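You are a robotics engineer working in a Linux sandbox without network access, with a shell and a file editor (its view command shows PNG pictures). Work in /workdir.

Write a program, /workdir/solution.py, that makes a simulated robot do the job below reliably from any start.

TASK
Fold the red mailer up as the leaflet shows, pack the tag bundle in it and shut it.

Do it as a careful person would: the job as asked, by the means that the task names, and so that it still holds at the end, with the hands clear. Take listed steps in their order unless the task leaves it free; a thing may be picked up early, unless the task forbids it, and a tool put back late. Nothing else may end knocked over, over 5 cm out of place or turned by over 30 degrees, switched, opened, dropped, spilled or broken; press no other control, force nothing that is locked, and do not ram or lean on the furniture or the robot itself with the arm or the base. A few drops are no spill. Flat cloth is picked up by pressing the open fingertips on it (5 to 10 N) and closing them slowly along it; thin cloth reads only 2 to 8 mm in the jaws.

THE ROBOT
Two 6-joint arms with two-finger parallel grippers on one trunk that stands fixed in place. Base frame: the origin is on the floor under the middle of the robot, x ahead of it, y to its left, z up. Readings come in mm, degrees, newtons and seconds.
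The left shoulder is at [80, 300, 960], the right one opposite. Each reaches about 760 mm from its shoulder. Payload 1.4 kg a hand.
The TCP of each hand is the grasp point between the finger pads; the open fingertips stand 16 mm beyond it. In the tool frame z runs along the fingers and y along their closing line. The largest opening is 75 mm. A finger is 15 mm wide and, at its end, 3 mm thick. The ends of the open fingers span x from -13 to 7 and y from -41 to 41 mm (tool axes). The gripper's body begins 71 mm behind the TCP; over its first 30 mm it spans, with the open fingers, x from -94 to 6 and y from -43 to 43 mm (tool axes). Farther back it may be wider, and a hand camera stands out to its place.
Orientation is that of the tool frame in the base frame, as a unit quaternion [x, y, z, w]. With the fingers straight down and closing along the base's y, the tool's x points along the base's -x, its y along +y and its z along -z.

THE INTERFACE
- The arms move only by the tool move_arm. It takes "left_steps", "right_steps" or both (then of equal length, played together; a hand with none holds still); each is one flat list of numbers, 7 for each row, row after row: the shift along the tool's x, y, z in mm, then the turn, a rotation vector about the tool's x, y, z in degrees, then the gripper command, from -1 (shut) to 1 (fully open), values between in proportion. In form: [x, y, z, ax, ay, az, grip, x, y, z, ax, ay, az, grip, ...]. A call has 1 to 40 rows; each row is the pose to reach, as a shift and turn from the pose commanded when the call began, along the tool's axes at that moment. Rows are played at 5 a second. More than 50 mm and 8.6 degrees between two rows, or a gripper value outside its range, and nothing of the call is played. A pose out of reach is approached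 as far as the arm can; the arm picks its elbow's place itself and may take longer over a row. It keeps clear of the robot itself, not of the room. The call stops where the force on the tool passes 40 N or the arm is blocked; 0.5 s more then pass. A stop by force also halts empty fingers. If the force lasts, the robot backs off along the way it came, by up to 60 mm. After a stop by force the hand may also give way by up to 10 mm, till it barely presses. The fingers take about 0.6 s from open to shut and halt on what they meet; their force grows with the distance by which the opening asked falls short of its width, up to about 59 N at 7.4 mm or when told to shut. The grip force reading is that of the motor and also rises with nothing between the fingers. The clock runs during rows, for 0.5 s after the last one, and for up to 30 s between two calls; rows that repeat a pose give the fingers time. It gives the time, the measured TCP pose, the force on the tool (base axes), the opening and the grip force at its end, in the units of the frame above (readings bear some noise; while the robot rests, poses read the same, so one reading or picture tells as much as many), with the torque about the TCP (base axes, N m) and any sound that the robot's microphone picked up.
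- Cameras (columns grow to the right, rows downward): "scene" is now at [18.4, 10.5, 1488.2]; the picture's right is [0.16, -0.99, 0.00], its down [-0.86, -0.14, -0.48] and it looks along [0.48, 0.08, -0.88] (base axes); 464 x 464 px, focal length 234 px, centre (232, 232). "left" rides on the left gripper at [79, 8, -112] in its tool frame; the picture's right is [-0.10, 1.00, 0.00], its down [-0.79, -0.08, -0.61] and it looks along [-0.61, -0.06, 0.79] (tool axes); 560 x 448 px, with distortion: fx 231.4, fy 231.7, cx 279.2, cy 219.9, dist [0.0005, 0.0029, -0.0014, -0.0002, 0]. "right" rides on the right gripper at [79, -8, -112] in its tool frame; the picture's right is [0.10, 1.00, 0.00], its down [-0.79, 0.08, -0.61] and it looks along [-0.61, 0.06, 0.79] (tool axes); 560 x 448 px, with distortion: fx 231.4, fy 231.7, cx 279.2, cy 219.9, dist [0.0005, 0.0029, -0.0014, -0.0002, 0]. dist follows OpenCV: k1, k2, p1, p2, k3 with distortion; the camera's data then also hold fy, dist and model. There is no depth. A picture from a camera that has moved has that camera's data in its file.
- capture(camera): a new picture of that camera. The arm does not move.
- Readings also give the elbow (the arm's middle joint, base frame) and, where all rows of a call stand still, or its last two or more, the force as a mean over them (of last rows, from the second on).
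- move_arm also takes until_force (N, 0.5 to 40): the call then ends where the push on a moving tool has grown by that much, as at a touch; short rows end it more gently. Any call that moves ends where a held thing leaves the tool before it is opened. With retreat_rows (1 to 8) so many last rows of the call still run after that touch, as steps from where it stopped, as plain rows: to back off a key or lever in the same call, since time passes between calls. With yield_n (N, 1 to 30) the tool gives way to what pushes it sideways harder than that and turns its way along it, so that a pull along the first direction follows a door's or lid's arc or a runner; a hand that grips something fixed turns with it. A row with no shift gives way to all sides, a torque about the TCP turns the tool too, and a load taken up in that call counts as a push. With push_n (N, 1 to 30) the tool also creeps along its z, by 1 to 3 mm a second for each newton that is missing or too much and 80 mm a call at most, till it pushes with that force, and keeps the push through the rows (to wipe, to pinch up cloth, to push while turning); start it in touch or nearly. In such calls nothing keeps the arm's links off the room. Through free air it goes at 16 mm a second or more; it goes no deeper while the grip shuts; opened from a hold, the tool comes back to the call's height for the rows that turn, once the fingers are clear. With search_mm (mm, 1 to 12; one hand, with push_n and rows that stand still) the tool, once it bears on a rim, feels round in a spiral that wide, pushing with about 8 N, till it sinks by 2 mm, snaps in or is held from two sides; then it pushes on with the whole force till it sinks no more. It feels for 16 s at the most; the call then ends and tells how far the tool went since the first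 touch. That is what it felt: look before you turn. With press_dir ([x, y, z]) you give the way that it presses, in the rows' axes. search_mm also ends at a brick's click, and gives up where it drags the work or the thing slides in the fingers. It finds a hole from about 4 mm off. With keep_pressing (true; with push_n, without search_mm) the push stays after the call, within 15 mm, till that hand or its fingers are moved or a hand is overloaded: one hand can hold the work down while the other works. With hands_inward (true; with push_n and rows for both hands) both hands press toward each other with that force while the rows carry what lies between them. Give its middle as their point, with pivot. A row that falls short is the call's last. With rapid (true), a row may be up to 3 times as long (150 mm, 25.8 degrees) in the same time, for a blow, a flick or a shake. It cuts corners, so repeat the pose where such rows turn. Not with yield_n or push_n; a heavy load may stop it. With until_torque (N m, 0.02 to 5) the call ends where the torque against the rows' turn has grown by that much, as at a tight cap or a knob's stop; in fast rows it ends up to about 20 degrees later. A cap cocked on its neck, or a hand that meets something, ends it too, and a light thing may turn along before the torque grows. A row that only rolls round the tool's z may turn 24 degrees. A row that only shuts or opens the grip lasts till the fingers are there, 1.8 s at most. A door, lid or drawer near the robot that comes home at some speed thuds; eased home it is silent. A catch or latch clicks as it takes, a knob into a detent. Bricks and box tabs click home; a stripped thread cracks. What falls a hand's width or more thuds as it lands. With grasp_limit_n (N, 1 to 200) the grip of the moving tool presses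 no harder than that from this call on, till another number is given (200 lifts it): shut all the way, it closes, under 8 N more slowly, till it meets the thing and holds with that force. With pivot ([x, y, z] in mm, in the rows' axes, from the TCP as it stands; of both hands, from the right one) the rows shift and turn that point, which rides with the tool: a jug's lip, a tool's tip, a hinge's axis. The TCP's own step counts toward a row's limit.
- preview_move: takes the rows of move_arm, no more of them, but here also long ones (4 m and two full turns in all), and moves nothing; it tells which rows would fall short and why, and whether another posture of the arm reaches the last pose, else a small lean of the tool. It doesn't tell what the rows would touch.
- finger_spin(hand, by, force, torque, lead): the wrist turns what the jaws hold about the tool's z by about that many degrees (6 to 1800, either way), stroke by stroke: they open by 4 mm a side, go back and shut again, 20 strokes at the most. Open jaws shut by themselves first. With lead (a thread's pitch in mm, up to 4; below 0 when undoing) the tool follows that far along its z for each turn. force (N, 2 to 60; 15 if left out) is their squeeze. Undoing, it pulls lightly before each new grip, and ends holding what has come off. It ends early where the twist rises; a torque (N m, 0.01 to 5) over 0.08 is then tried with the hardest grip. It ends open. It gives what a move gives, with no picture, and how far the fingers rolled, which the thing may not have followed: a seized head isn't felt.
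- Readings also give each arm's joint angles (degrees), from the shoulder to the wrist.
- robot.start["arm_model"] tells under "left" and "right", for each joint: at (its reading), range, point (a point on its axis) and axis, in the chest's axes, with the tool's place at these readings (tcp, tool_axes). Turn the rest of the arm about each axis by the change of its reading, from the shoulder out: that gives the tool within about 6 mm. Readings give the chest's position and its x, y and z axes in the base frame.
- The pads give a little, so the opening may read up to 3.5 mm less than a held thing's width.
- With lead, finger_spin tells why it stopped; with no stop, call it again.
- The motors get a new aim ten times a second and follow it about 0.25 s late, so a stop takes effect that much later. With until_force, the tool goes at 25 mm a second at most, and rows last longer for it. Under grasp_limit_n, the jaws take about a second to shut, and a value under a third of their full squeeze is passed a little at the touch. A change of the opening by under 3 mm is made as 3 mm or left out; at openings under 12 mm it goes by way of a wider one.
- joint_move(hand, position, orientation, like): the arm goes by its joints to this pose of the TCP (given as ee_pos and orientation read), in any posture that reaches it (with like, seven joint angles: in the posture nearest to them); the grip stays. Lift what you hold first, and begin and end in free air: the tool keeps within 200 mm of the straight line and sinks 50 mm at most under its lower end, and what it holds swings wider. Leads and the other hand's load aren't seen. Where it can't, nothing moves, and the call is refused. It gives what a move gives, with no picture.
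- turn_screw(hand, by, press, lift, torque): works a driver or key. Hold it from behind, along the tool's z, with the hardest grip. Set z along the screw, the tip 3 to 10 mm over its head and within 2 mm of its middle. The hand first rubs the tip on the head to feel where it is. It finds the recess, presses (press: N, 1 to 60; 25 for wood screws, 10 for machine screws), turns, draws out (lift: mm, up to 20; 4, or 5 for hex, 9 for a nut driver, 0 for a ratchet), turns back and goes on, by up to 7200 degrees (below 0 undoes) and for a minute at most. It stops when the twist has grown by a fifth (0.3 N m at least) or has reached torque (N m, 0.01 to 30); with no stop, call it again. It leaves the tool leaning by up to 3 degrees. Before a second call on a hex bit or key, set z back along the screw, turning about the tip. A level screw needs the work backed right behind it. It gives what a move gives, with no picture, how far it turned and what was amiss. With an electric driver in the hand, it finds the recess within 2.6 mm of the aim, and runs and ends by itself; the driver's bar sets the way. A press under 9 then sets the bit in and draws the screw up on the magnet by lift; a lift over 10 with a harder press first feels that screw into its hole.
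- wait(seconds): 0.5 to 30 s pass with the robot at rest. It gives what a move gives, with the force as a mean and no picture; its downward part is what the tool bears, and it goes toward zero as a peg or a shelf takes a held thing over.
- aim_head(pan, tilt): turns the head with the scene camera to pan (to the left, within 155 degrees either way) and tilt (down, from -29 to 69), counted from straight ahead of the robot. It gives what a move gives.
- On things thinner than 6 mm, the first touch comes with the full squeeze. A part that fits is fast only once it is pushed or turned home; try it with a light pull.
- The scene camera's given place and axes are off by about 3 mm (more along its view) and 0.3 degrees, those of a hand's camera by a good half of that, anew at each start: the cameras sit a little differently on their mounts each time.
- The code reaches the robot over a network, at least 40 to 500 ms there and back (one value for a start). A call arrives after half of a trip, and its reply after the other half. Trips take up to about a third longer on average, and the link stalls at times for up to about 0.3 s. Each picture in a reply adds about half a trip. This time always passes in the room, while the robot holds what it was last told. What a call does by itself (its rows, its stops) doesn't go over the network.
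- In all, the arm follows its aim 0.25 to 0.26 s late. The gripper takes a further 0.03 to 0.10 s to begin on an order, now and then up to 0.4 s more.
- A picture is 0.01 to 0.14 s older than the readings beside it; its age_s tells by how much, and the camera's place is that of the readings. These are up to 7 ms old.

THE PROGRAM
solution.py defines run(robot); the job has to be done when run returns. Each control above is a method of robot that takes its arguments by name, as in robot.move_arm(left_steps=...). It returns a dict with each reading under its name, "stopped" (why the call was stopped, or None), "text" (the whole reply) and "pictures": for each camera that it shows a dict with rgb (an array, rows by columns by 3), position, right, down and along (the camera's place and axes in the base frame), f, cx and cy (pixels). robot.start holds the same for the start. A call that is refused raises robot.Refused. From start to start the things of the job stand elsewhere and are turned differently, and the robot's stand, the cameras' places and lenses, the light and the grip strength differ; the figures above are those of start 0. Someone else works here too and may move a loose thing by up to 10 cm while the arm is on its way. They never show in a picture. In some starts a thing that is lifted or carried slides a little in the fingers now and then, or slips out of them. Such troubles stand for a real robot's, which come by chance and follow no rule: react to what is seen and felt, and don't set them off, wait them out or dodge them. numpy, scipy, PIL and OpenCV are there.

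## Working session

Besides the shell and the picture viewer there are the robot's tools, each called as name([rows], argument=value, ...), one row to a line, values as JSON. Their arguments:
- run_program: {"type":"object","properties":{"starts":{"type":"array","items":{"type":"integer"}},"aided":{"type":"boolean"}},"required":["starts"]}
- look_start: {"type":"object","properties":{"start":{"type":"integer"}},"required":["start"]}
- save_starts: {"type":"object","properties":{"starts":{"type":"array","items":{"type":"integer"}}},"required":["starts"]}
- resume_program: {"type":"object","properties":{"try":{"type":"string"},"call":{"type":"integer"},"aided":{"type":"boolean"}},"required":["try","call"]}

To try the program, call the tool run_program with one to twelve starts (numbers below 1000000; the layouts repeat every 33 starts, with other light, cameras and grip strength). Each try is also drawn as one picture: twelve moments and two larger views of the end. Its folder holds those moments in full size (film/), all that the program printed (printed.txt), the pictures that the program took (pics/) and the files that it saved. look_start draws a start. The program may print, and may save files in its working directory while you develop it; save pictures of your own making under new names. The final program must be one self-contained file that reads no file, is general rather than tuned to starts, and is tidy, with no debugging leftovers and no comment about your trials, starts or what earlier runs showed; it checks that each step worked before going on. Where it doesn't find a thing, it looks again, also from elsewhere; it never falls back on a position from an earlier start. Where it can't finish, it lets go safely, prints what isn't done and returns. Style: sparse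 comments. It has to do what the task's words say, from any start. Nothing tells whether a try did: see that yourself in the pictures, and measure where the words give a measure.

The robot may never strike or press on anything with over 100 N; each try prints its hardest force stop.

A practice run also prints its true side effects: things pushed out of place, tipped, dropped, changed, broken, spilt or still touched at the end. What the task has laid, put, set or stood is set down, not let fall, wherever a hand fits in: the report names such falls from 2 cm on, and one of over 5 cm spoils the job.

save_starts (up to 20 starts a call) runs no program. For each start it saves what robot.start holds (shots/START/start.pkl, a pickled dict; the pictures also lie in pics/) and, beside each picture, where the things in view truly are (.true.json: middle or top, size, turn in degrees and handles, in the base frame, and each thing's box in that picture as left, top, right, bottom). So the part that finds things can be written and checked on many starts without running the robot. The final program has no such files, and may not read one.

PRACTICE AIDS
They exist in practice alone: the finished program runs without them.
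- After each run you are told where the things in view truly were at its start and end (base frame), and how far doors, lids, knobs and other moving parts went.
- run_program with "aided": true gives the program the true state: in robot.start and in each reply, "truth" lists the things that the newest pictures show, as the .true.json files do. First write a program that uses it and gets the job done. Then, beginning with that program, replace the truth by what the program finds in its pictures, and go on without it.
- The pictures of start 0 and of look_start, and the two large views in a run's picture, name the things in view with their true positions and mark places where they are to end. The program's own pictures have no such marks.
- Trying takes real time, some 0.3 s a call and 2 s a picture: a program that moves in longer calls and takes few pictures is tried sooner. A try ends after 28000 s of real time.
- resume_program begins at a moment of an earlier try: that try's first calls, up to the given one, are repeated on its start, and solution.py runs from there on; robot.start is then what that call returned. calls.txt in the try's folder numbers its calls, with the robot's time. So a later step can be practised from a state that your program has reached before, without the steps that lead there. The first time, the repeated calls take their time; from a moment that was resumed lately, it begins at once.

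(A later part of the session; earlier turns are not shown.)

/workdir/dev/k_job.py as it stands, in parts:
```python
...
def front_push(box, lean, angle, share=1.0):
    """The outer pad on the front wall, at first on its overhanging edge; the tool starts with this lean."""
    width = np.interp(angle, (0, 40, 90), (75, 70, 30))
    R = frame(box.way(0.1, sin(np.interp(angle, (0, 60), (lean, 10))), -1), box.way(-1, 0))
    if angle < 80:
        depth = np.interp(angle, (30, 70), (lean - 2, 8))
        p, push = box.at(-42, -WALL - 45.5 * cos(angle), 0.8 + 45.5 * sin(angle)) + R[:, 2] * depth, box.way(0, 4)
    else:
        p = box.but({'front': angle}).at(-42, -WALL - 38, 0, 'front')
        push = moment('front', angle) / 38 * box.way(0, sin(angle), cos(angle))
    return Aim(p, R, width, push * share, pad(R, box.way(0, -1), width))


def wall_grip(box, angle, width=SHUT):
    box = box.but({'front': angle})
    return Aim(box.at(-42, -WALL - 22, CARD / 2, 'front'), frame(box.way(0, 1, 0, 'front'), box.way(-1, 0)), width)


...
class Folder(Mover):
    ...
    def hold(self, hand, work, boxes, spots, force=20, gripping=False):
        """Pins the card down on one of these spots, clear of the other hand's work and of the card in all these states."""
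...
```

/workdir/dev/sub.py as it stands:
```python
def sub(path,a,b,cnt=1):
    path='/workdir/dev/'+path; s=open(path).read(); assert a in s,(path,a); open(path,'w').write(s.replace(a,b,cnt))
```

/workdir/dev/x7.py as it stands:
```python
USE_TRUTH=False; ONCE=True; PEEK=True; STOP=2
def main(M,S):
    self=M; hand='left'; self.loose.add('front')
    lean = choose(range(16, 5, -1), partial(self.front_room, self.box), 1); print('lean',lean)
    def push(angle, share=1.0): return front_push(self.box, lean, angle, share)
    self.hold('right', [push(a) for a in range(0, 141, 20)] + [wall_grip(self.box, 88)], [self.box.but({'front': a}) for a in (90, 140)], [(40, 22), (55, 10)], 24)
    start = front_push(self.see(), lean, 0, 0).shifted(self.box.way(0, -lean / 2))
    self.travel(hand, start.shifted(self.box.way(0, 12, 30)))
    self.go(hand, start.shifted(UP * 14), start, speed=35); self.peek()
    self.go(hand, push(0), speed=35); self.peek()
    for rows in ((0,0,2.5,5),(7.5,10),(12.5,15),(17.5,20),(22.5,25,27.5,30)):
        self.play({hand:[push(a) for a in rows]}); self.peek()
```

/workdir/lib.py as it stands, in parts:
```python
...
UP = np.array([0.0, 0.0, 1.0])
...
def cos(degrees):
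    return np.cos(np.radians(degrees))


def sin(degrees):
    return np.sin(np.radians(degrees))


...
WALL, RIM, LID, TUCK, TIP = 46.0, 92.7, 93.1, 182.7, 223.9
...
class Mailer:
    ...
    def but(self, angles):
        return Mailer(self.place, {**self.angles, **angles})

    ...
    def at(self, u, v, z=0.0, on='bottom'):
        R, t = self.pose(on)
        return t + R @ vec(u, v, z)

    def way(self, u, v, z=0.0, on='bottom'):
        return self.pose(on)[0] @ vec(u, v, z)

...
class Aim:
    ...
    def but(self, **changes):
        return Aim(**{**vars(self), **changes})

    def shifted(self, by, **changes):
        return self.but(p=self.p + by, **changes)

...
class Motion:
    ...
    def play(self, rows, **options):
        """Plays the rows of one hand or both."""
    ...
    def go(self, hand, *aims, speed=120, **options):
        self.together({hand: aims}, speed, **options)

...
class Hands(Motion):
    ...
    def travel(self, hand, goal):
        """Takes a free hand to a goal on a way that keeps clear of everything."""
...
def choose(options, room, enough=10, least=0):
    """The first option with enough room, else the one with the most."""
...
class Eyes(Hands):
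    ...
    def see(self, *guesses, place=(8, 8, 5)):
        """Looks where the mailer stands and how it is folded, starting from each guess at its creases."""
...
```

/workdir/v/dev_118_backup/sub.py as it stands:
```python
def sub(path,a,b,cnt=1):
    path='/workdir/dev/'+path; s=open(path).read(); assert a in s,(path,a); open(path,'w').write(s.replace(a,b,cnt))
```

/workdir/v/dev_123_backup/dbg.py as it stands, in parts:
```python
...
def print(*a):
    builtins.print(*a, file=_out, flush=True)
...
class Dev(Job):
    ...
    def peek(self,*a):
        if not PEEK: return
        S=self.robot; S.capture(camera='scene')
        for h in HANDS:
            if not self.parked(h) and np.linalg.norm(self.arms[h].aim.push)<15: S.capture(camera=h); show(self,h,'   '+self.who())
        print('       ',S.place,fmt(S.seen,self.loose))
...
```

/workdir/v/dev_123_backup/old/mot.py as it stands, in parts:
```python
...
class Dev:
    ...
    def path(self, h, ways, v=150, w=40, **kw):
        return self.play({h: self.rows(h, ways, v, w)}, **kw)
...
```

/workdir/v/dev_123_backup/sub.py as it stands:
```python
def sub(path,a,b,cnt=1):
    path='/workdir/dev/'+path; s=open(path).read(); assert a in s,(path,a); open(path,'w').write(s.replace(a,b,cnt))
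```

```bash
cd /workdir && cat dev/h_move.py
```

```text
# ---------------------------------------------------------------- moving the blank and the bundle about

SPOTS = [vec(u, v, CARD) for u, v in ((-104, 0), (104, 0), (0, 138), (0, 0), (0, -66), (-155, 0), (155, 0), (0, 203), (-55, 0), (55, 0))]
SIDE_SPOTS = [vec(u, v, CARD) for v in (0, 28) for u in (-104, 104, -155, 155)]
BLANK = card_points(Mailer((0, 0, 0)))[::2] - TABLE * UP
CORNERS = np.vstack([(outline + np.roll(outline, k, axis=0)) / 2 for outline in OUTLINES.values() for k in (0, 1)])
BALANCE = vec(0, 45, 0)
CELLS, CELL, HOME = (28, 24, 48), vec(12, 20, 7.5), (5, 10, 0)  # a grid of the blank's places; HOME is the first place's cell
FACES = [vec(u, v, 0) for u, v in ((1, 0), (0, 1), (-1, 0), (0, -1))]
GRIP_STYLES = [(tilt, turn, flip) for tilt in (0, 10, 20, 30, 40) for turn in (0, 180) for flip in (1, -1)]


def blank_points(places, points=BLANK):
    """Points of the flat blank at each of some places."""
    (x, y, turn), (u, v, z) = np.transpose(places)[..., None], points.T
    return np.stack(np.broadcast_arrays(x + u * cos(turn) - v * sin(turn), y + u * sin(turn) + v * cos(turn), z + TABLE), axis=-1)


def places_between(*stops, step=12):
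    path = [stops[0]]
    for a, b in zip(stops, stops[1:]):
        count = int((np.linalg.norm((b - a)[:2]) + 2.4 * abs(b[2] - a[2])) / step) + 1
        path += [a + (b - a) * (i + 1) / count for i in range(count)]
    return path


def outward(hand, p):
    """The bearing and distance of a point from a shoulder."""
    x, y = (p - shoulder(hand))[:2]
    return np.degrees(np.arctan2(y, x)), np.hypot(x, y)


def leaning(hand, p, tilt):
    """The shut fingers on a point, the hand leaning toward its shoulder."""
    out = outward(hand, p)[0]
    R = frame(pointing(out - 15 * SIGN[hand], tilt), -pointing(out, 90))
    return Aim(p, R, tip=lowest_tip(R))


def bundle_grip(bundle, style, lift=0.0, width=OPEN):
    tilt, turn, flip = style
    R = bundle.R @ spin([0, 0, turn]) @ frame(vec(-sin(tilt), 0, -cos(tilt)), vec(flip, 0, 0))
    return Aim(bundle.origin + UP * (7 + lift) + R[:, 2] * (8, 8, 0), R, width, tip=lowest_tip(R) * (1, 0, 1))


class Mover(Eyes):
    @property
    def first_place(self):
        """Where the left hand reaches the tip of the flat lid."""
        return vec(max(380, self.table.front + 52), 110, 0)

    @property
    def edge_place(self):
        """Where the front wall sticks out over the table's edge."""
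        return vec(self.table.front + 79, 100, -80) if self.table.front < 345 else vec(self.table.front + 73, 100, -90)

    @property
    def bench_place(self):
        return vec(max(410, self.table.front + 54), max(75, self.table.right + 220), -90)

    def blank_room(self, places, bundle):
        points = blank_points(places, CORNERS)
        return np.min([self.table.leaflet_gap(points), points[..., 0].min(1) - 130,
                       self.table.margin(blank_points(places, BALANCE[None])[:, 0]) - 25,
                       np.full(len(places), 99) if bundle is None else bundle.gap(points)], axis=0)

    def route(self, bundle):
        """Places along which the flat blank gets to the first place with the least effort, and that effort."""
        cells, start = np.indices(CELLS).reshape(3, -1).T, self.box.place
        places = self.first_place + (cells - HOME) * CELL
        x, _, turn = places.T
        toll = 1 + np.maximum(18 - self.blank_room(places, bundle), 0) ** 2 / 16 + np.maximum(x - 500, 0) / 60
        # flaps that droop beyond the table's edge catch on it as they come back, so turning near it costs more too
        depth = np.clip([(OUTLINES[name][:, :2] @ [cos(turn), -sin(turn)]).max(0) + x - self.table.front for name in CREASES], -15, 15)

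        def number(cell):
            return np.ravel_multi_index(np.transpose(cell), CELLS, ('clip', 'clip', 'wrap'))
        moves = np.mgrid[-1:2, -1:2, -1:2].reshape(3, -1).T
        ends = [number(cells + move) for move in moves]
        costs = [np.linalg.norm(move * CELL * (1, 1, 2.4)) * toll[end] + abs(move[2]) * np.maximum(self.table.front + 110 - x, 0) / 2
                 + 8 * np.maximum(depth[:, end] - depth, 0).sum(0) for move, end in zip(moves, ends)]
        graph = csr_matrix((np.ravel(costs), (np.ravel(ends), np.tile(number(cells), len(moves)))))
        effort, onward = dijkstra(graph, indices=number(HOME), return_predecessors=True)
        way = [number(np.round((start - self.first_place) / CELL).astype(int) + HOME)]
        while onward[way[-1]] >= 0:
            way.append(onward[way[-1]])
        stops = np.array([start, *places[way[3:-2:3] + way[-1:]]])
        stops[:, 2] = np.unwrap(stops[:, 2], period=360)
        return list(stops), effort[way[0]]

    def shove_plan(self, path):
        """Fingertips of both hands on flat panels of the blank along a path of its places, or None."""
        checked = [self.box.at_place(path[i]) for i in np.linspace(0, len(path) - 1, 5).astype(int)]
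        things, flat, raised = None if self.bundle is None else self.bundle.points(), SPOTS, self.box.angles['back'] > 20
        if raised:
            things, flat = np.vstack([things, *map(raised_points, checked[::2])]), SIDE_SPOTS
        middle, best = self.box.at(*BALANCE), (2, None)
        for spots in ((a, b) for a in flat for b in flat if np.linalg.norm(a - b) > 145):
            points = np.array([[blank.at(*spot) for spot in spots] for blank in checked])
            far = [max(outward(hand, p[k])[1] for p in points) for k, hand in enumerate(HANDS)]
            if max(far) > 640 or (points[:, 0, 1] - points[:, 1, 1]).min() < 22 or self.table.margin(points).min() < 12:
                continue
            # should one finger slip, the other must not draw the blank off the table
            if self.table.margin(middle + points - points[0]).min() < min(self.table.margin(middle) - 8, 20):
                continue
            tilts = [np.clip((d - 440) / 3.6, 12, 44) for d in far]
            aims = [[leaning(hand, p[k], tilts[k]) for k, hand in enumerate(HANDS)] for p in points]
            if raised:
                aims.append([aim.but(push=8 * unit(way)) for aim, way in zip(aims[-1], points[-1] - points[0] + UP / 100)])
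            best = max(best, (min(min(self.room('left', [a], b, things), self.room('right', [b], a, things)) for a, b in aims),
                              (spots, tilts)), key=lambda x: x[0])
            if best[0] > 12:
                break
        if best[1]:
            return {hand: [leaning(hand, Mailer(place).at(*spot), tilt) for place in path]
                    for hand, spot, tilt in zip(HANDS, *best[1])}

    def drag(self, rows, force, speed=80):
        """Presses fingertips down, takes along what lies under them, and lifts them."""
        self.together({h: [r[0].shifted(UP * 3), r[0].but(push=-UP * 4), r[0].but(push=-UP * force)] for h, r in rows.items()}, 50)
        pulls = {}
        for hand, aims in rows.items():
            ways = np.gradient([a.p for a in aims], axis=0)
            ways /= np.linalg.norm(ways, axis=1, keepdims=True) + 0.5
            drawn = [a.but(push=force * (0.55 * way - UP)) for a, way in zip(aims, ways)]
            pulls[hand] = drawn + [drawn[-1], aims[-1].but(push=-force * UP)]
        self.together(pulls, speed)
        self.together({hand: [aims[-1], aims[-1].shifted(UP * 30)] for hand, aims in rows.items()}, 60)

    def shove(self, path, briskly=False):
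        """Moves the blank along as much of a path as the hands can in one go; whether it has caught on something."""
        blank = self.box
        plans = (self.shove_plan(path[:count]) for count in dict.fromkeys(min(n, len(path)) for n in (16, 12, 9, 6, 3)))
        rows = next(filter(None, plans), None)
        if rows is None:
            path = places_between(blank.place, blank.place + np.clip(path[-1] - blank.place, (-45, -90, 0), (45, 90, 0)))
            rows = self.pull_plan(path)
        for hand in HANDS:
            if hand not in rows or self.room(OTHER[hand], [rows.get(OTHER[hand], rows[hand])[0]], alone=False) < 10:
                self.park(hand)
        for hand, aims in rows.items():
            self.travel(hand, aims[0].shifted(UP * 30))
        if apart(self.see(), blank) > 8:
            return briskly
        self.drag({hand: aims[:-1:3] + aims[-1:] if briskly else aims for hand, aims in rows.items()}, 14, 240 if briskly else 80)
        self.box = planned = blank.at_place(path[max(map(len, rows.values())) - 1])
        return apart(self.see(place=(15, 15, 12)), planned) > 0.6 * apart(blank, planned) > 25

    def bring_blank(self):
        """Shoves and turns the flat blank to the first place."""
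        caught = False
        for _ in range(20):
            miss = self.first_place - self.box.place
            if np.abs(miss[:2]).max() < 15 and abs(wrap(miss[2])) < 7:
                return self.park()
            *stops, end = self.route(self.bundle)[0]
            past = np.clip((end - stops[-1]) / 2, (-4, -4, -8), (4, 4, 8))
            caught = self.shove(places_between(*stops, end + past), caught)
        raise Trouble("the flat mailer doesn't go to its place")

    def pull_plan(self, path):
        """One fingertip draws the blank toward where both hands reach it."""
        points = [Mailer(place).at(0, 25, CARD) for place in path]
        hand = min(HANDS, key=lambda h: outward(h, points[0])[1])
        tilt = np.clip((outward(hand, points[0])[1] - 440) / 3.6, 12, 44)
        return {hand: [leaning(hand, p, tilt) for p in points]}

    def bundle_room(self, bundle):
        """How far a bundle stays from where the mailer is going to be worked on."""
        blanks = blank_points(places_between(self.first_place, self.edge_place, step=50) + [self.bench_place])
        x, y, _ = side = np.mgrid[-135:136:15, -255:1:15, 0:1].reshape(3, -1)
        side = side.T + vec(*self.bench_place[:2], TABLE)
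        return min(bundle.gap(np.vstack([*blanks, side[np.abs(x) < 80]])),
                   bundle.gap(side[(x < 60 - 0.33 * y) & (x > 0.12 * y - 82)]) + 21)

    def clear_bundle(self):
        """Puts the bundle aside if it lies in the way of the folding."""
        for _ in range(4):
            bundle = self.bundle or self.find_bundle()
            table, card, most = self.table, card_points(self.box), self.route(None)[1] + 250
            if (bundle.gap(card) > 3 and self.bundle_room(bundle) > 8 and self.route(bundle)[1] < most
                    and outward('right', bundle.origin)[1] < 625):
                return self.park()

            def merit(place):
                gaps = (self.bundle_room(place), place.gap(card), table.leaflet_gap(place.points()) - 15, table.margin(place.origin) - 15,
                        place.origin[1] - table.right - 30 * abs(sin(place.place[2])))
                return min(*gaps, 30) + min(gaps) / 10 - max(outward('right', place.origin)[1] - 520, 0) / 6 - apart(place, bundle) / 100
            places = [Bundle((x, y, turn)) for x in np.arange(table.front + 60, table.front + 400, 25)
                      for y in table.right + vec(42, 65, 90) for turn in (0, 25, 55, 90)]
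            places = sorted(places, key=merit, reverse=True)[:14]
            places = [place for place in places[:8] if self.route(place)[1] < most] + places
            there = np.linalg.norm(places[0].origin - bundle.origin) < 15
            if there and merit(places[0]) < merit(bundle) + 4:
                return self.park()
            if not any(self.carry_bundle(place) for place in places):
                if there:
                    return self.park()
                self.drag_bundle(places[0].origin)
            self.park()
            self.see()
            self.find_bundle()

    def in_box(self, bundle):
        u, v, _ = self.box.local(bundle.origin)
        return self.box.angles['outer', 1] > 80 and abs(u) < SIDE and abs(v) < WALL

    def way_over_table(self, goal):
        """Places and heights that take the bundle, low over the table, to its goal or to the side of the box."""
        start, stops = self.bundle.place, [goal.place]
        if self.in_box(self.bundle):
            return [(self.bundle, 6)]
        if self.in_box(goal):
            u, v, _ = self.box.local(self.bundle.origin)
            stops = [vec(*self.box.at(u, v)[:2], bundle.place[2])
                     for u, v, bundle in ((max(u, 195), v, self.bundle), (195, -8, goal), (168, -8, goal))]
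        places = [Bundle(place) for place in places_between(start, *stops, step=35)]
        walls = card_points(self.box)
        walls = walls[np.abs(walls[:, 2] - TABLE - 25) < 18]
        low = 12 if not len(walls) or min(place.gap(walls) for place in places[1:]) > 6 else 56
        return [(place, low) for place in places]

    def way_down(self, start, goal):
        """Places and heights that take the bundle on to its goal, only just over the box's wall."""
        if not self.in_box(goal):
            return [(goal, 6), (goal, 0)]
        stops = [] if self.in_box(start) else [(155, -10, 58), (90, -8, 58), (25, -5, 57), (0, -2, 54)]
        return [(Bundle(goal.place + (*self.box.way(u, v)[:2], 0)), up) for u, v, up in stops + [(0, 0, 7), (0, 0, CARD)]]

    def carry_plan(self, goal):
        """A style of grip and the goal, turned either way round, that the right arm reaches all the way; or None."""
        # over the box, the hand may nudge the open lid back
        card, nudged = (raised_points(box) for box in (self.box, self.box.but({'lid': min(self.box.angles['lid'], -11)})))

        def clearance(aim, place, up):
            if self.in_box(place):
                return hand_gap(aim, nudged).min() + (3 if up > 30 else 13)
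            return hand_gap(aim, card).min(initial=99) - 4

        def room(plan):
            style, end = plan
            ends = [bundle_grip(self.bundle, style, 60), bundle_grip(end, style, 56)]
            if self.room('right', ends) < 4:
                return self.gaps.min()
            stops = [(self.bundle, 0)] + self.way_over_table(end) + self.way_down(self.bundle, end)
            way = [bundle_grip(place, style, up, 58) for place, up in stops]
            return min(self.room('right', ends + way), *(clearance(aim, *stop) for aim, stop in zip(way, stops)))
        goals = [Bundle(goal.like(self.bundle).place + (0, 0, turn)) for turn in (0, 180, -180)]
        goals = [end for end in goals if abs(end.place[2] - self.bundle.place[2]) < 140]
        plan = choose(((style, end) for style in GRIP_STYLES for end in goals), room, 8, -np.inf)
        return plan if room(plan) >= 4 else None

    def carry_bundle(self, goal):
        """Takes the bundle to a place on the table or in the box; False if the arm can't."""
        hand = 'right'
        for _ in range(4):
            plan = self.carry_plan(goal)
            if plan is None:
                return False
            style, goal = plan
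            self.travel(hand, bundle_grip(self.bundle, style, 60))
            expected, self.bundle = self.bundle, search_bundle(self.look(hand), self.bundle) or self.find_bundle()
            self.bundled()  #D
            self.bundle = self.bundle.like(expected)
            if apart(self.bundle, expected) < 9 and not self.parked(hand):
                break
        else:
            raise Trouble("the tag bundle doesn't lie still")
        start, box, way = self.bundle, self.box, self.way_over_table(goal)
        grasp = bundle_grip(start, style, CARD, 66) if self.in_box(start) else bundle_grip(start, style)
        self.go(hand, grasp.shifted(UP * 45), grasp, speed=80)
        self.go(hand, *[grasp.but(width=SHUT)] * 6, grasp_limit_n=20)
        self.check_hold()
        self.bundle = None
        self.go(hand, *[bundle_grip(place, style, up, SHUT) for place, up in way])
        if self.in_box(goal):
            goal = Bundle(goal.place + self.see().place - box.place)
        *way, over, put = (bundle_grip(place, style, up, SHUT) for place, up in way[-1:] + self.way_down(start, goal))
        self.check_hold()
        self.go(hand, *way)
        self.check_hold()
        self.go(hand, over, put.but(push=-UP * 3), speed=50)
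        self.go(hand, *[put.but(width=61)] * 3, put.shifted(UP * 20, width=61), put.shifted(UP * 55, width=61), speed=80)
        self.bundle = goal
        return True

    def check_hold(self):
        if not 48 < self.arms['right'].width < 60:
            raise Trouble("the tag bundle isn't in the fingers")

    def drag_plan(self, spots, pull):
        """Rows for a fingertip that starts at one of these spots of the bundle and goes along a pull, or None."""
        hand, card = 'right', card_points(self.box)

        def fingertip(start, share, roll, azimuth):
            out, far = outward(hand, start + pull * share)
            tilt = np.clip((max(far, outward(hand, start)[1] - 60) - 430) / 4, 20, 66)
            R = frame(pointing(out + azimuth, tilt), -pointing(out + azimuth, 90)) @ spin([0, 0, roll])
            return Aim(start + pull * share, R, tip=lowest_tip(R))

        def room(aims):
            return self.room(hand, aims[::3], card=card)
        starts = sorted((self.bundle.origin + self.bundle.R @ spot for spot in spots), key=lambda p: outward(hand, p)[1])
        rows = choose(([fingertip(start, share, roll, azimuth) for share in np.linspace(0, 1, 13)] for start in starts[:2]
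                       for azimuth in (0, 20, -15) for roll in (30, -30, 55, -55, 90, -90, 0)), room, 4, -np.inf)
        return rows if rows and room(rows) > 0 else None

    def drag_bundle(self, goal):
        """Draws the bundle toward a place with a fingertip: hooked over its far edge, on its top, or against its side."""
        hand, failed = 'right', 0
        for _ in range(6):
            bundle = self.bundle
            pull = (goal - bundle.origin) * 140 / max(np.linalg.norm(goal - bundle.origin), 140)
            behind = [face for face in FACES if bundle.R @ face @ pull <= -0.6 * np.linalg.norm(pull)]
            far = [face for face in behind if bundle.R @ face @ pointing(outward(hand, bundle.origin)[0], 90) > 0.3]
            kinds = ([face * (62, 37, 0) + (u * face[1], 0, 19) for face in far for u in (-30, 0, 30)],
                     [vec(u, 0, 22) for u in (-25, 25)], [face * (64, 39, 0) + UP * 14 for face in behind])
            plans = [rows for spots in kinds if (rows := self.drag_plan(spots, pull))]
            if not plans:
                raise Trouble("the right arm doesn't reach the tag bundle")
            rows = plans[failed % len(plans)]
            self.travel(hand, rows[0].shifted(UP * 35))
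            self.bundle = search_bundle(self.look(hand), bundle) or search_bundle(self.look('scene')) or bundle
            self.bundled()  #D
            if np.linalg.norm(self.bundle.origin - bundle.origin) < 10:
                self.drag({hand: rows}, 7)
                self.bundle = Bundle(bundle.place + pull)
                self.park(hand)
                if (self.find_bundle().origin - bundle.origin) @ pull >= 0.2 * pull @ pull:
                    return
                failed += 1
        raise Trouble("the tag bundle doesn't move")
```

```bash
cd /workdir && python3 - <<'E'
import sys; sys.path.insert(0,'/workdir/dev')
from sub import sub
sub('k_job.py', "depth = np.interp(angle, (30, 70), (lean - 2, 8))", "depth = np.interp(angle, (30, 70), (min(1.3 * lean + 1, 14), 8))")
E
./mk.sh dev/x7.py runs/106_start24/state2.pk; cat mk.sh; cat dev/zfront.py | head -40
```

```text
#!/bin/bash
# mk.sh X.py [state.pk]
cd /workdir; cat dev/[a-m]_*.py > lib.py; cat lib.py dev/dbg.py > solution.py
if [ -n "$2" ]; then echo "STATE='$(base64 -w0 $2)'" >> solution.py; fi
cat "$1" >> solution.py; python3 -m py_compile solution.py
import glob,re,numpy as np
for f in sorted(glob.glob('runs/*/out.txt')):
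    run=int(f.split('/')[1].split('_')[0])
    if run<94: continue
    t=open(f).read()
    st=re.findall(r'table (\d+)',t)
    m=re.search(r'== 2 .*?(?=== 3|== end)',t,re.S)
    if not m or not st: continue
    L=[l for l in m.group(0).split('\n') if re.match(r' \d+ front_wall [slr]+ \[',l)]
    if len(L)<2: continue
    P=[np.array(re.search(r'\[([^\]]*)\]',l).group(1).split(),float) for l in L]
    a=np.radians(P[0][2]); rim=P[0][0]-42*np.cos(a)+92.7*np.sin(a)
    lid=re.findall(r'attempt s .*lid=(-?\d+)',t)[:2]
    print(f.split('/')[1],st[-1],'over %.0f'%(int(st[-1])-rim),P[1]-P[0],re.search(r'front=\S+',L[1]).group(0),lid,'TROUBLE' if 'Trouble' in m.group(0) else '')
```

resume_program(try="106_start24", call=135, aided=true)

```text
start 24: the program ran to its end; ended at 257 s after 29 calls; force stops 0; side effects: tag mailer is still touched; tag mailer front is still touched; picture: runs/132_start24/film.png
truly, at the start (base frame, mm): red mailer middle [335.0, 23.0, 741.0], turned -57.0 degrees; tag bundle middle [492.0, -140.0, 751.0], turned -151.0 degrees; red mailer inside top [339.0, 25.0, 742.0], turned -57.0 degrees; red mailer left back ear middle [338.0, 142.0, 741.0], turned to 0.0 degrees (shut 90.0, open 0.0); red mailer left lid wing middle [402.0, 174.0, 741.0], turned to 0.0 degrees (shut 90.0, open 0.0); red mailer left outer wall middle [278.0, 110.0, 741.0], turned to -0.0 degrees (shut 90.0, open 0.0); red mailer left wall top middle [263.0, 131.0, 741.0], turned to -0.0 degrees (shut 90.0, open 0.0); red mailer left inner wall middle [250.0, 152.0, 741.0], turned to -0.0 degrees (shut 90.0, open 0.0); red mailer back wall middle [393.0, 61.0, 741.0], turned to -0.0 degrees (shut 90.0, open 0.0); red mailer lid middle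 [450.0, 99.0, 741.0], turned to -0.0 degrees (shut 90.0, open 0.0); red mailer tuck flap middle [505.0, 135.0, 741.0], turned to -0.0 degrees (shut 90.0, open 0.0); red mailer left front ear middle [225.0, 67.0, 741.0], turned to -0.0 degrees (shut 90.0, open 0.0); red mailer front wall middle [278.0, -15.0, 741.0], turned to 0.0 degrees (shut 90.0, open 0.0); red mailer right lid wing middle [501.0, 25.0, 741.0], turned to 0.0 degrees (shut 90.0, open 0.0); red mailer right back ear middle [446.0, -22.0, 741.0], turned to 0.0 degrees (shut 90.0, open 0.0); red mailer right outer wall middle [393.0, -64.0, 741.0], turned to -0.0 degrees (shut 90.0, open 0.0)
truly, at the end (base frame, mm): red mailer middle [312.0, 101.0, 741.0], turned -80.0 degrees; tag bundle middle [578.0, -229.0, 751.0], turned -180.0 degrees; red mailer inside top [316.0, 101.0, 742.0], turned -80.0 degrees; red mailer right outer wall middle [330.0, -2.0, 741.0], turned to 0.0 degrees (shut 90.0, open 0.0); red mailer front wall middle [245.0, 89.0, 748.0], turned to 17.2 degrees (shut 90.0, open 0.0); red mailer right back ear middle [385.0, 14.0, 760.0], turned to -1.0 degrees (shut 90.0, open 0.0); red mailer left front ear middle [230.0, 186.0, 748.0], turned to 0.9 degrees (shut 90.0, open 0.0); red mailer right wall top middle [334.0, -28.0, 741.0], turned to 0.3 degrees (shut 90.0, open 0.0); red mailer back wall middle [369.0, 110.0, 762.0], turned to 61.7 degrees (shut 90.0, open 0.0); red mailer right front ear middle [263.0, -7.0, 747.0], turned to 0.0 degrees (shut 90.0, open 0.0); red mailer right inner wall middle [338.0, -52.0, 741.0], turned to 0.3 degrees (shut 90.0, open 0.0); red mailer left outer wall middle [295.0, 204.0, 741.0], turned to 0.4 degrees (shut 90.0, open 0.0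); red mailer right lid wing middle [426.0, 29.0, 816.0], turned to -0.2 degrees (shut 90.0, open 0.0); red mailer left wall top middle [291.0, 229.0, 741.0], turned to 0.2 degrees (shut 90.0, open 0.0); red mailer lid middle [410.0, 117.0, 815.0], turned to -14.7 degrees (shut 90.0, open 0.0); red mailer left back ear middle [352.0, 207.0, 760.0], turned to -1.0 degrees (shut 90.0, open 0.0)
truly, parts that move: red mailer left back ear turns from 90 (shut) to 0 (open) degrees: 0 at the start, -1 to 0 on the way, -1 at the end; red mailer left lid wing turns from 90 (shut) to 0 (open) degrees: 0 at the start, 0 to 0.1 on the way, 0.1 at the end; red mailer left outer wall turns from 90 (shut) to 0 (open) degrees: -0 at the start, -0 to 0.6 on the way, 0.4 at the end; red mailer left wall top turns from 90 (shut) to 0 (open) degrees: -0 at the start, -0 to 0.2 on the way, 0.2 at the end; red mailer left inner wall turns from 90 (shut) to 0 (open) degrees: -0 at the start, -0 to -0 on the way, 0 at the end; red mailer back wall turns from 90 (shut) to 0 (open) degrees: -0 at the start, -0 to 66.5 on the way, 61.7 at the end; red mailer lid turns from 90 (shut) to 0 (open) degrees: -0 at the start, -14.7 to -0 on the way, -14.7 at the end; red mailer tuck flap turns from 90 (shut) to 0 (open) degrees: -0 at the start, -0 to 1.4 on the way, 1.4 at the end
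```

```bash
cd /workdir && ./l 132 30; ./l 131 30; ls runs/132_start24/pics | head -40; cat dev/dbg.py
```

```text
#### runs/132_start24
lean 7
 138 hold sr [307.  97. -79.] e[ 0.5 -0.5 -0.1] 0.92/422 front=1 back=66 lid=-13
 142 main sr [306.  98. -79.] e[-0.3 -0.4 -0.1] 0.91/364 front=1 back=61 lid=-14
== end call 164 t=256 cpu=1
#### runs/131_start24
lean 6
 138 hold sr [307.  98. -79.] e[ 0.2 -0.3 -0.1] 0.95/437 front=0 back=66 lid=-13
 142 main sr [307.  98. -79.] e[-0.2 -0.3 -0.1] 0.90/360 front=1 back=61 lid=-14
== end call 164 t=257 cpu=2
164_scene.json
164_scene.png
166_scene.json
166_scene.png
167_right.json
167_right.png
170_scene.json
170_scene.png
171_right.json
171_right.png
174_scene.json
174_scene.png
175_left.json
175_left.png
177_scene.json
177_scene.png
178_left.json
178_left.png
180_scene.json
180_scene.png
181_left.json
181_left.png
183_scene.json
183_scene.png
184_left.json
184_left.png
186_scene.json
186_scene.png
187_left.json
187_left.png
189_scene.json
189_scene.png
190_left.json
190_left.png
192_scene.json
192_scene.png
193_left.json
193_left.png

import builtins, pickle, time, traceback, base64
np.set_printoptions(precision=1, suppress=True, linewidth=200)
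_out = open('out.txt', 'w')
def print(*a):
    builtins.print(*a, file=_out, flush=True)
TN = {'front wall':'front','back wall':'back','lid':'lid','tuck flap':'tuck'}
for _s,_n in ((-1,'left'),(1,'right')):
    for _a,_b in (('outer wall','outer'),('wall top','top'),('inner wall','inner'),('front ear','front ear'),('back ear','back ear'),('lid wing','wing')): TN[f'{_n} {_a}']=(_b,_s)
PIV={'front':(0,-46),'back':(0,46),'lid':(0,93.1),'tuck':(0,182.7)}
for _s in(-1,1): PIV.update({('outer',_s):(_s*80.8,0),('top',_s):(_s*127.8,0),('inner',_s):(_s*132.55,0),('front ear',_s):(_s*78.4,-70),('back ear',_s):(_s*78.4,70),('wing',_s):(_s*72.4,137.1)})
def short(n): return n if isinstance(n,str) else 'LR'[n[1]>0]+''.join(w[0] for w in n[0].split())
def fmt(ang,only=None): return ' '.join(f'{short(k)}={ang[k]:.0f}' for k in CREASES if k in ang and abs(ang[k])>0.9 and (only is None or k in only))
class Spy:
    def __init__(self, robot):
        self.robot=robot; self.start=robot.start; self.Refused=robot.Refused; self.n=0; self.ang={}; self.m=None; self.t=0; self.bundle=None; self.tilt=0; self.z=741; self.seen={}; self.piv={}; self.place=None; self.shots=0
        self.note(robot.start)
    def note(self,r):
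        self.t=r.get('time',self.t); tr=r.get('truth') or []; self.truth=tr
        for t in tr:
            nm=t['name'].replace('red mailer ','')
            if nm in TN: self.seen[TN[nm]]=t['now']; self.piv[TN[nm]]=t['pivot']
            if nm=='tag bundle': self.bundle=t
            if t['name']=='red mailer': self.place=np.array([*t['centre'][:2],t['yaw']]); self.tilt=t['tilt']; self.z=t['centre'][2]
        for t in tr:
            for sd,nm in ((-1,'left'),(1,'right')):
                if t['name']==f'red mailer {nm} inner wall' and ('top',sd) not in self.seen and abs(self.seen.get(('outer',sd),self.ang.get(('outer',sd),0)))<5:
                    self.seen['top',sd]=float(np.degrees(np.arcsin(np.clip((t['centre'][2]-741)/27.5,-1,1)))-t['now']*0.83)
        self.ang.update(self.seen); self.m=None
    def true(self,base=None):
        if self.place is None and not self.piv: return None
        ang={**(base.angles if base else self.ang),**self.seen}; x0=self.place if self.place is not None else base.place; w=1 if self.place is not None else 0.01
        def f(x):
            m=Mailer(x,ang); return np.concatenate([w*(x-x0)]+[(m.at(*PIV[k],0.8,on=k)-p)[:2] for k,p in self.piv.items() if PANELS[k][0]=='bottom' or PANELS[k][0] in self.piv])
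        return Mailer(least_squares(f,x0,loss='soft_l1').x,ang)
    def __getattr__(self,name):
        def call(**kw):
            r=getattr(self.robot,name)(**kw); self.n+=1
            if name!='capture': self.seen={}; self.piv={}; self.place=None
            if name=='capture': self.note(r); self.last=r['pictures'][kw['camera']]
            else: self.t=r.get('time',self.t)
            extra=[l for l in r['text'].split('\n') if not l.startswith(('left_','right_','time','chest','head','left joints','right joints','taken','every row','stops so far'))]
            if extra and name!='capture': print('   !',self.n,extra)
            if name=='capture' and 'heard' in r['text']: print('   ! capture',self.n,[l for l in extra if 'heard' in l]); self.M.heard+=r['text']
            return r
        return call
def pushing(self, tip=POINT):
    p, R, axes, points = fk(self.hand, self.q)
    weight = 1 / vec(1.3, 1.5, 1.5, 0.1, 0.1, 0.1)
    A = levers(axes, points, p + R @ tip) * weight[:, None]
    return np.linalg.lstsq(A, np.radians(self.sent - self.q) * STIFF * weight, rcond=None)[0]
Arm.pushing=pushing
def show(M,h,tag='',tip=None):
    arm=M.arms[h]; m=M.box; a=arm.actual(arm.aim.tip if tip is None else tip)
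    print(f"{M.robot.n} {tag} {h[0]} at{m.local(a.p)} err{(a.p-arm.aim.p)@m.R} push{arm.pushing(a.tip)@m.R} F{-arm.force@m.R} w{arm.width}")
def packv(v):
    return dict(jpg=cv2.imencode('.png',v.rgb.astype(np.uint8))[1],hidden=np.packbits(v.hidden),position=v.position,axes=v.axes,focal=v.focal,centre=v.centre,dist=v.dist,camera=v.camera,mount=v.mount)
def dplace(a,b): d=a-b; d[2]=wrap(d[2]); return d
USE_TRUTH=False; PEEK=True; SAVE=True; STOP=99; ONCE=False
class Dev(Job):
    first=0; step=0; offset=np.zeros(3)
    def who(self): return next(f.name for f in traceback.extract_stack()[::-1] if f.name not in('who','saw','see','confirm','peek','bundled','troubled'))
    def saw(self,views,guesses,doubt,fit):
        S=self.robot; t=S.true(fit.mailer); t=self.t=t and t.at_place(t.place+self.offset); m=fit.mailer
        if SAVE: pickle.dump(dict(views=[packv(v) for v in views],place=self.box.place,angles=self.box.angles,guesses=guesses,doubt=doubt,loose=set(self.loose),true=t and t.place,seen=dict(S.seen),fit=(m.place,m.angles),who=self.who(),step=self.step),open(f'see{S.n:03d}.pk','wb'))
        ang=' '.join(f"{short(k)}={m.angles[k]:.0f}"+(f"/{S.seen[k]:.0f}" if k in S.seen and abs(S.seen[k]-m.angles[k])>4 else '' if k in S.seen else '?') for k in CREASES if k in self.loose or (k in S.seen and abs(S.seen[k]-m.angles[k])>6))
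        print(f" {S.n} {self.who()} {''.join(v.camera[0] for v in views)} {m.place.round()} e{dplace(m.place,t.place) if t else ''} {fit.share:.2f}/{fit.matched} {ang}"+(f' tilt{S.tilt}' if S.tilt>1 else ''))
    def override(self):
        if USE_TRUTH and self.t and self.ready:
            if apart(self.t,self.box)>6: self.box=self.box.at_place(self.t.place); print('   PLACE FIXED')
            fix={k:a for k,a in self.robot.seen.items() if k in self.loose and abs(a-self.box.angles[k])>8}
            if fix: self.box=self.box.but(fix); print('   FIXED',fmt(fix))
    def peek(self,*a):
        if not PEEK: return
        S=self.robot; S.capture(camera='scene')
        for h in HANDS:
            if not self.parked(h) and np.linalg.norm(self.arms[h].aim.push)<15: S.capture(camera=h); show(self,h,'   '+self.who())
        print('       ',S.place,fmt(S.seen,self.loose))
    def stocked(self,view):
        S=self.robot; T=self.table; t=S.true(self.box)
        print(f' {S.n} stock',self.box.place,t and dplace(self.box.place,t.place),'table',T.front,T.right,T.left,T.leaflet)
        if t: self.offset=dplace(self.box.place,t.place)
        self.bundled()
    def bundled(self):
        b,t=self.bundle,self.robot.bundle
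        print(f'   {self.robot.n} bundle',b and b.place,t and b and dplace(b.place,np.array([*t['centre'][:2],t['yaw']])+self.offset),t and (t['centre'],t['tilt']))
    def find_bundle(self):
        b=super().find_bundle(); self.bundled(); return b
    def sighted(self,view,fit):
        self.marks=getattr(self,'marks','')+f' {view.camera[0]}{fit.share:.2f}/{fit.matched}/{np.linalg.norm(fit.views[0].position-view.position):.0f}'
    def adjusted(self,solved):
        print('   sights',self.marks,'cost',round(solved.cost,1),'n',len(solved.fun),'shift',solved.x[40:]); self.marks=''
    def troubled(self):
        print('   ',self.robot.n,' < '.join(f'{f.name}:{f.lineno}' for f in traceback.extract_tb(__import__('sys').exc_info()[2])[::-1]),getattr(self,'gaps',''))
        if ONCE: raise RuntimeError('stop')
    def crashed(self): raise
    def skipped(self,k,name):
        if k<self.first or k>STOP: return True
        self.step=k; print(f'== {k} {name} call {self.robot.n} t={self.robot.t:.0f} cpu={time.process_time():.0f}'); self.keep(k)
    def keep(self,k):
        T=self.table
        pickle.dump(dict(arms={h:(a.cal,a.sent,vars(a.aim)) for h,a in self.arms.items()},box=self.box and (self.box.place,self.box.angles),bundle=self.bundle and self.bundle.place,table=T and (T.front,T.right,T.left,T.leaflet),
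            more=dict(first=k,offset=self.offset,loose=self.loose,scene_error=self.scene_error,ready=self.ready,packed=self.packed),n=self.robot.n),open(f'state{k}.pk','wb'))
    def restore(self):
        st=pickle.loads(base64.b64decode(STATE))
        for h,(cal,sent,aim) in st['arms'].items():
            a=self.arms[h]; a.cal=cal; a.sent=sent; a.aim=Aim(**aim)
        self.box=Mailer(*st['box']); self.bundle=None if st['bundle'] is None else Bundle(st['bundle']); self.table=Table(*st['table']); vars(self).update(st['more']); self.robot.n=st['n']
def main(M,S): print('left:',M.work())
def run(robot):
    S=Spy(robot); M=S.M=Dev(S)
    try:
        if 'STATE' in globals(): M.restore()
        main(M,S)
    except Exception:
        print('' if ONCE and 'RuntimeError: stop' in traceback.format_exc() else traceback.format_exc()[-900:])
    print(f'== end call {S.n} t={S.t:.0f} cpu={time.process_time():.0f}')
```

```bash
cd /workdir && cat runs/132_start24/out.txt; cat runs/131_start24/out.txt; python3 sheet.py 132 175_left 178_left 181_left 184_left 187_left 190_left 193_left -c 4 -s 2.0 -r 170,120,390,330
```

```text
lean 7
 138 hold sr [307.  97. -79.] e[ 0.5 -0.5 -0.1] 0.92/422 front=1 back=66 lid=-13
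 142 main sr [306.  98. -79.] e[-0.3 -0.4 -0.1] 0.91/364 front=1 back=61 lid=-14
146    main l at[-41.8 -94.4  -6.6] err[-0.8 -0.6  2.6] push[  0.8   0.  -12.6] F[ -1.1   3.  -14.2] w74.5
        [311. 100. -79.] back=62 lid=-14
149    main l at[-43.7 -94.9  -5.6] err[-2.7 -4.6  3.6] push[  1.4   5.2 -15.9] F[ -1.4   9.  -17.3] w73.8
        [311. 100. -79.] back=62 lid=-14
152    main l at[-42.5 -90.9  -5.1] err[-1.5 -0.8  0.1] push[0.9 4.3 1.9] F[-3.2  2.3  2.5] w74.9
        [311. 100. -79.] back=62 lid=-14
155    main l at[-42.5 -90.6  -2. ] err[-1.5 -1.1 -0.8] push[0.2 4.3 5.3] F[-1.5  1.9  2.2] w74.9
        [311. 100. -79.] front=4 back=62 lid=-14
158    main l at[-42.5 -90.1   1.5] err[-1.5 -1.5 -1.1] push[0.  4.4 6.7] F[0.2 2.6 5.9] w74.9
        [311. 100. -79.] front=9 back=62 lid=-14
161    main l at[-42.4 -89.4   4.8] err[-1.4 -2.  -1.6] push[0.2 4.4 9.2] F[0.4 2.3 4.2] w74.9
        [311. 100. -79.] front=12 back=62 lid=-14
164    main l at[-43.4 -86.9  11.2] err[-2.4 -3.  -2.4] push[ 0.4  4.2 12.4] F[0.8 2.4 5.1] w72.1
        [312. 101. -80.] front=17 back=62 lid=-15
== end call 164 t=256 cpu=1
lean 6
 138 hold sr [307.  98. -79.] e[ 0.2 -0.3 -0.1] 0.95/437 front=0 back=66 lid=-13
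 142 main sr [307.  98. -79.] e[-0.2 -0.3 -0.1] 0.90/360 front=1 back=61 lid=-14
146    main l at[-41.9 -96.5  -2.4] err[-0.3 -2.4  0.7] push[ 0.2  0.7 -3. ] F[-0.1 -1.4 -2.3] w74.5
        [311. 100. -79.] back=62 lid=-14
149    main l at[-41.6 -92.   -2.8] err[ 0.  -0.9  0.4] push[-0.1  4.  -1.7] F[ 2.2  4.2 -1.2] w74.9
        [311. 100. -79.] back=62 lid=-14
152    main l at[-41.8 -91.4   0.6] err[-0.2 -0.5 -0.2] push[-0.3  4.5  1.3] F[-3.1  1.8  2.5] w74.9
        [311. 100. -79.] front=4 back=62 lid=-14
155    main l at[-41.7 -91.    4.4] err[-0.1 -0.6 -0.3] push[-0.2  4.4  2. ] F[-3.  -0.1  3.1] w74.9
        [311. 100. -79.] front=9 back=62 lid=-14
158    main l at[-41.8 -89.8   7.3] err[-0.2 -0.3 -1.3] push[-0.7  4.2  5.9] F[-2.1  0.1  3.2] w74.9
        [311. 100. -79.] front=13 back=62 lid=-14
161    main l at[-41.6 -89.2  11.4] err[ 0.1 -1.  -1. ] push[-0.1  4.2  5.6] F[-2.8 -0.2  4. ] w74.9
        [311. 100. -80.] front=15 back=62 lid=-14
164    main l at[-38.9 -76.2  18.6] err[ 2.7  8.6 -1. ] push[-0.1  0.9  7.9] F[-1.3 -0.4  3.3] w71.8
        [312. 101. -80.] back=62 lid=-15
== end call 164 t=257 cpu=2
```

View /workdir/v/a.png

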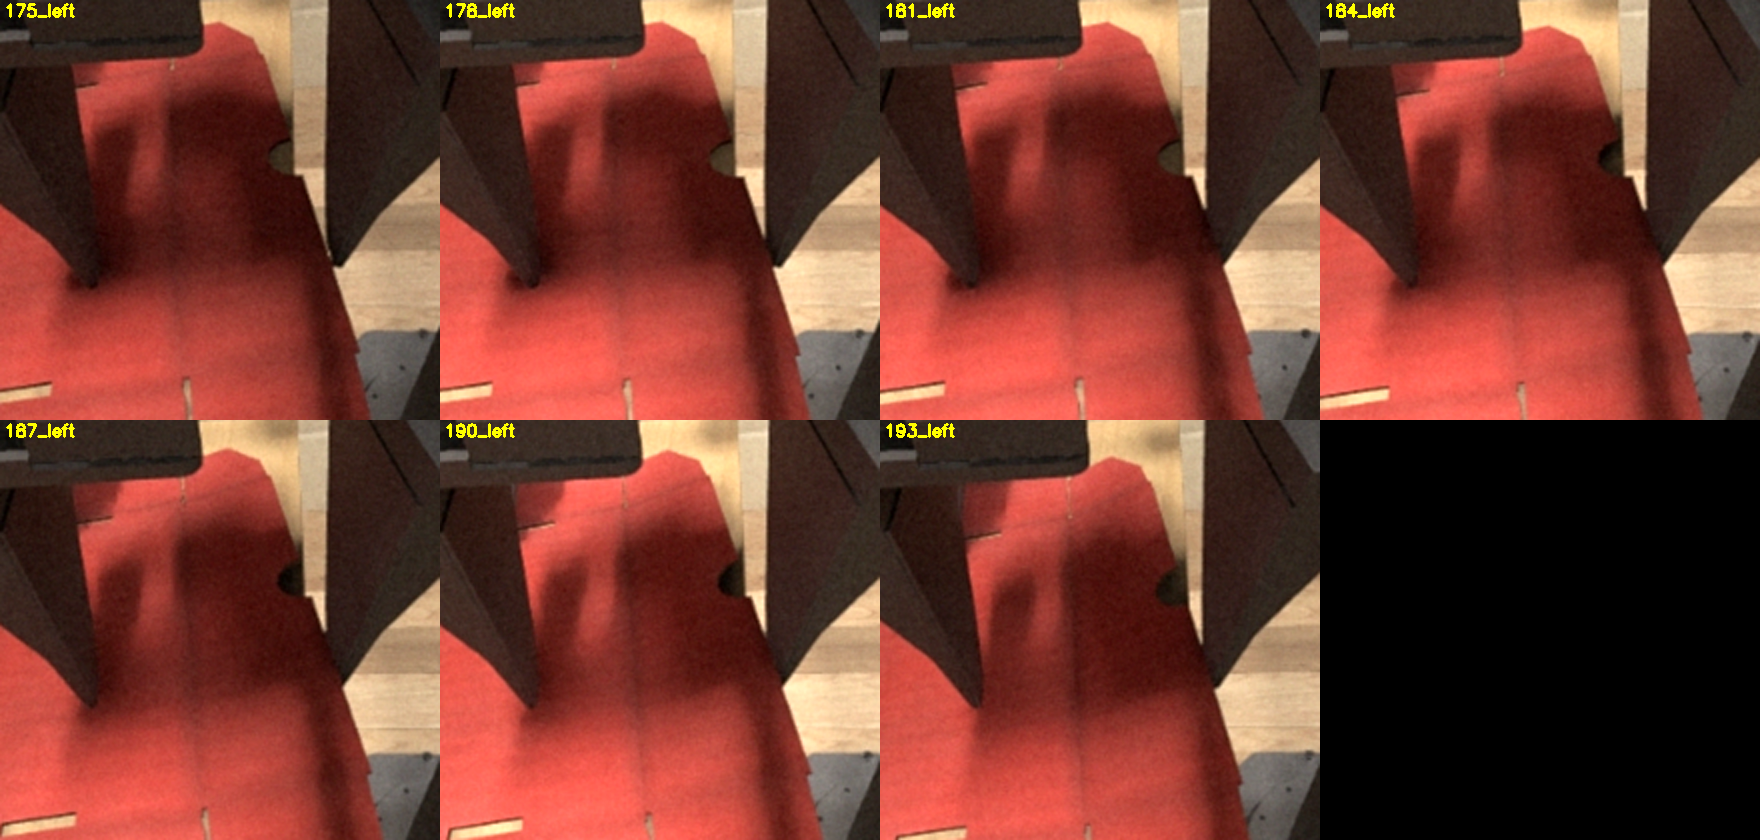

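```bash
cd /workdir && python3 - <<'E'
import sys; sys.path.insert(0,'/workdir/dev')
from sub import sub
sub('k_job.py', "        p, push = box.at(-42, -WALL - 45.5 * cos(angle), 0.8 + 45.5 * sin(angle)) + R[:, 2] * depth, box.way(0, 4)\n",
"        p = box.at(-42, -WALL - 45.5 * cos(angle), 0.8 + 45.5 * sin(angle)) + R[:, 2] * depth\n        push = box.way(0, np.interp(angle, (25, 50), (6, 4)))\n")
E
cat > dev/x8.py <<'E'
USE_TRUTH=False; ONCE=True; PEEK=True; STOP=2
def main(M,S):
    self=M; hand='left'; self.loose.add('front')
    lean = choose(range(16, 5, -1), partial(self.front_room, self.box), 1); lean=6; print('lean',lean)
    def push(angle, share=1.0): return front_push(self.box, lean, angle, share)
    self.hold('right', [push(a) for a in range(0, 141, 20)] + [wall_grip(self.box, 88)], [self.box.but({'front': a}) for a in (90, 140)], [(40, 22), (55, 10)], 24)
    start = front_push(self.see(), lean, 0, 0).shifted(self.box.way(0, -lean / 2))
    self.travel(hand, start.shifted(self.box.way(0, 12, 30)))
    self.go(hand, start.shifted(UP * 14), start, push(0), speed=35)
    self.play({hand: [push(a) for a in np.r_[0, 0:40:2.5]]}); self.peek()
    self.play({hand: [push(a) for a in range(40, 61, 5)]}); self.peek()
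E
./mk.sh dev/x8.py runs/106_start24/state2.pk
```

```text
(no output)
```

resume_program(try="106_start24", call=135, aided=true)

```text
start 24: the program ran to its end; ended at 255 s after 15 calls; force stops 0; side effects: tag mailer is still touched; tag mailer front is still touched; picture: runs/133_start24/film.png
truly, at the start (base frame, mm): red mailer middle [335.0, 23.0, 741.0], turned -57.0 degrees; tag bundle middle [492.0, -140.0, 751.0], turned -151.0 degrees; red mailer inside top [339.0, 25.0, 742.0], turned -57.0 degrees; red mailer left back ear middle [338.0, 142.0, 741.0], turned to 0.0 degrees (shut 90.0, open 0.0); red mailer left lid wing middle [402.0, 174.0, 741.0], turned to 0.0 degrees (shut 90.0, open 0.0); red mailer left outer wall middle [278.0, 110.0, 741.0], turned to -0.0 degrees (shut 90.0, open 0.0); red mailer left wall top middle [263.0, 131.0, 741.0], turned to -0.0 degrees (shut 90.0, open 0.0); red mailer left inner wall middle [250.0, 152.0, 741.0], turned to -0.0 degrees (shut 90.0, open 0.0); red mailer back wall middle [393.0, 61.0, 741.0], turned to -0.0 degrees (shut 90.0, open 0.0); red mailer lid middle [450.0, 99.0, 741.0], turned to -0.0 degrees (shut 90.0, open 0.0); red mailer tuck flap middle [505.0, 135.0, 741.0], turned to -0.0 degrees (shut 90.0, open 0.0); red mailer left front ear middle [225.0, 67.0, 741.0], turned to -0.0 degrees (shut 90.0, open 0.0); red mailer front wall middle [278.0, -15.0, 741.0], turned to 0.0 degrees (shut 90.0, open 0.0); red mailer right lid wing middle [501.0, 25.0, 741.0], turned to 0.0 degrees (shut 90.0, open 0.0); red mailer right back ear middle [446.0, -22.0, 741.0], turned to 0.0 degrees (shut 90.0, open 0.0); red mailer right outer wall middle [393.0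, -64.0, 741.0], turned to -0.0 degrees (shut 90.0, open 0.0)
truly, at the end (base frame, mm): red mailer middle [317.0, 102.0, 741.0], turned -83.0 degrees; tag bundle middle [578.0, -229.0, 751.0], turned -180.0 degrees; red mailer inside top [321.0, 103.0, 742.0], turned -83.0 degrees; red mailer right outer wall middle [329.0, -2.0, 741.0], turned to 0.0 degrees (shut 90.0, open 0.0); red mailer front wall middle [256.0, 95.0, 758.0], turned to 46.0 degrees (shut 90.0, open 0.0); red mailer right back ear middle [385.0, 11.0, 760.0], turned to -1.0 degrees (shut 90.0, open 0.0); red mailer right wall top middle [332.0, -27.0, 741.0], turned to 0.3 degrees (shut 90.0, open 0.0); red mailer left front ear middle [246.0, 192.0, 757.0], turned to 0.9 degrees (shut 90.0, open 0.0); red mailer right front ear middle [268.0, -2.0, 757.0], turned to 0.0 degrees (shut 90.0, open 0.0); red mailer back wall middle [374.0, 109.0, 762.0], turned to 61.2 degrees (shut 90.0, open 0.0); red mailer right inner wall middle [335.0, -52.0, 741.0], turned to 0.3 degrees (shut 90.0, open 0.0); red mailer left outer wall middle [305.0, 206.0, 741.0], turned to 0.3 degrees (shut 90.0, open 0.0); red mailer right lid wing middle [427.0, 25.0, 816.0], turned to -0.2 degrees (shut 90.0, open 0.0); red mailer left wall top middle [302.0, 232.0, 741.0], turned to 0.2 degrees (shut 90.0, open 0.0); red mailer lid middle [416.0, 113.0, 815.0], turned to -14.9 degrees (shut 90.0, open 0.0); red mailer left back ear middle [362.0, 206.0, 760.0], turned to -1.0 degrees (shut 90.0, open 0.0)
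truly, parts that move: red mailer left back ear turns from 90 (shut) to 0 (open) degrees: 0 at the start, -1 to 0 on the way, -1 at the end; red mailer left lid wing turns from 90 (shut) to 0 (open) degrees: 0 at the start, 0 to 0.1 on the way, 0.1 at the end; red mailer left outer wall turns from 90 (shut) to 0 (open) degrees: -0 at the start, -0 to 0.6 on the way, 0.3 at the end; red mailer left wall top turns from 90 (shut) to 0 (open) degrees: -0 at the start, -0 to 0.2 on the way, 0.2 at the end; red mailer left inner wall turns from 90 (shut) to 0 (open) degrees: -0 at the start, -0 to -0 on the way, 0 at the end; red mailer back wall turns from 90 (shut) to 0 (open) degrees: -0 at the start, -0 to 66.5 on the way, 61.2 at the end; red mailer lid turns from 90 (shut) to 0 (open) degrees: -0 at the start, -14.9 to -0 on the way, -14.9 at the end; red mailer tuck flap turns from 90 (shut) to 0 (open) degrees: -0 at the start, -0 to 1.4 on the way, 1.4 at the end
```

```bash
cd /workdir && cat runs/133_start24/out.txt
```

```text
lean 6
 138 hold sr [307.  97. -80.] e[ 0.5 -0.6 -0.1] 0.92/424 front=1 back=65 lid=-13
 142 main sr [306.  98. -79.] e[-0.2 -0.6  0. ] 0.90/361 front=1 back=61 lid=-14
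147    main l at[-44.9 -82.3  19.3] err[-3.7 -1.4 -0.7] push[1.  5.2 4.7] F[0.9 3.3 3.8] w72.4
        [313. 101. -81.] front=27 back=62 lid=-15
150    main l at[-45.8 -68.6  31.7] err[-4.6 -1.3 -0.4] push[1.  3.9 2.3] F[1.9 2.  2.2] w54.2
        [317. 102. -83.] front=46 back=61 lid=-15
== end call 150 t=254 cpu=1
```

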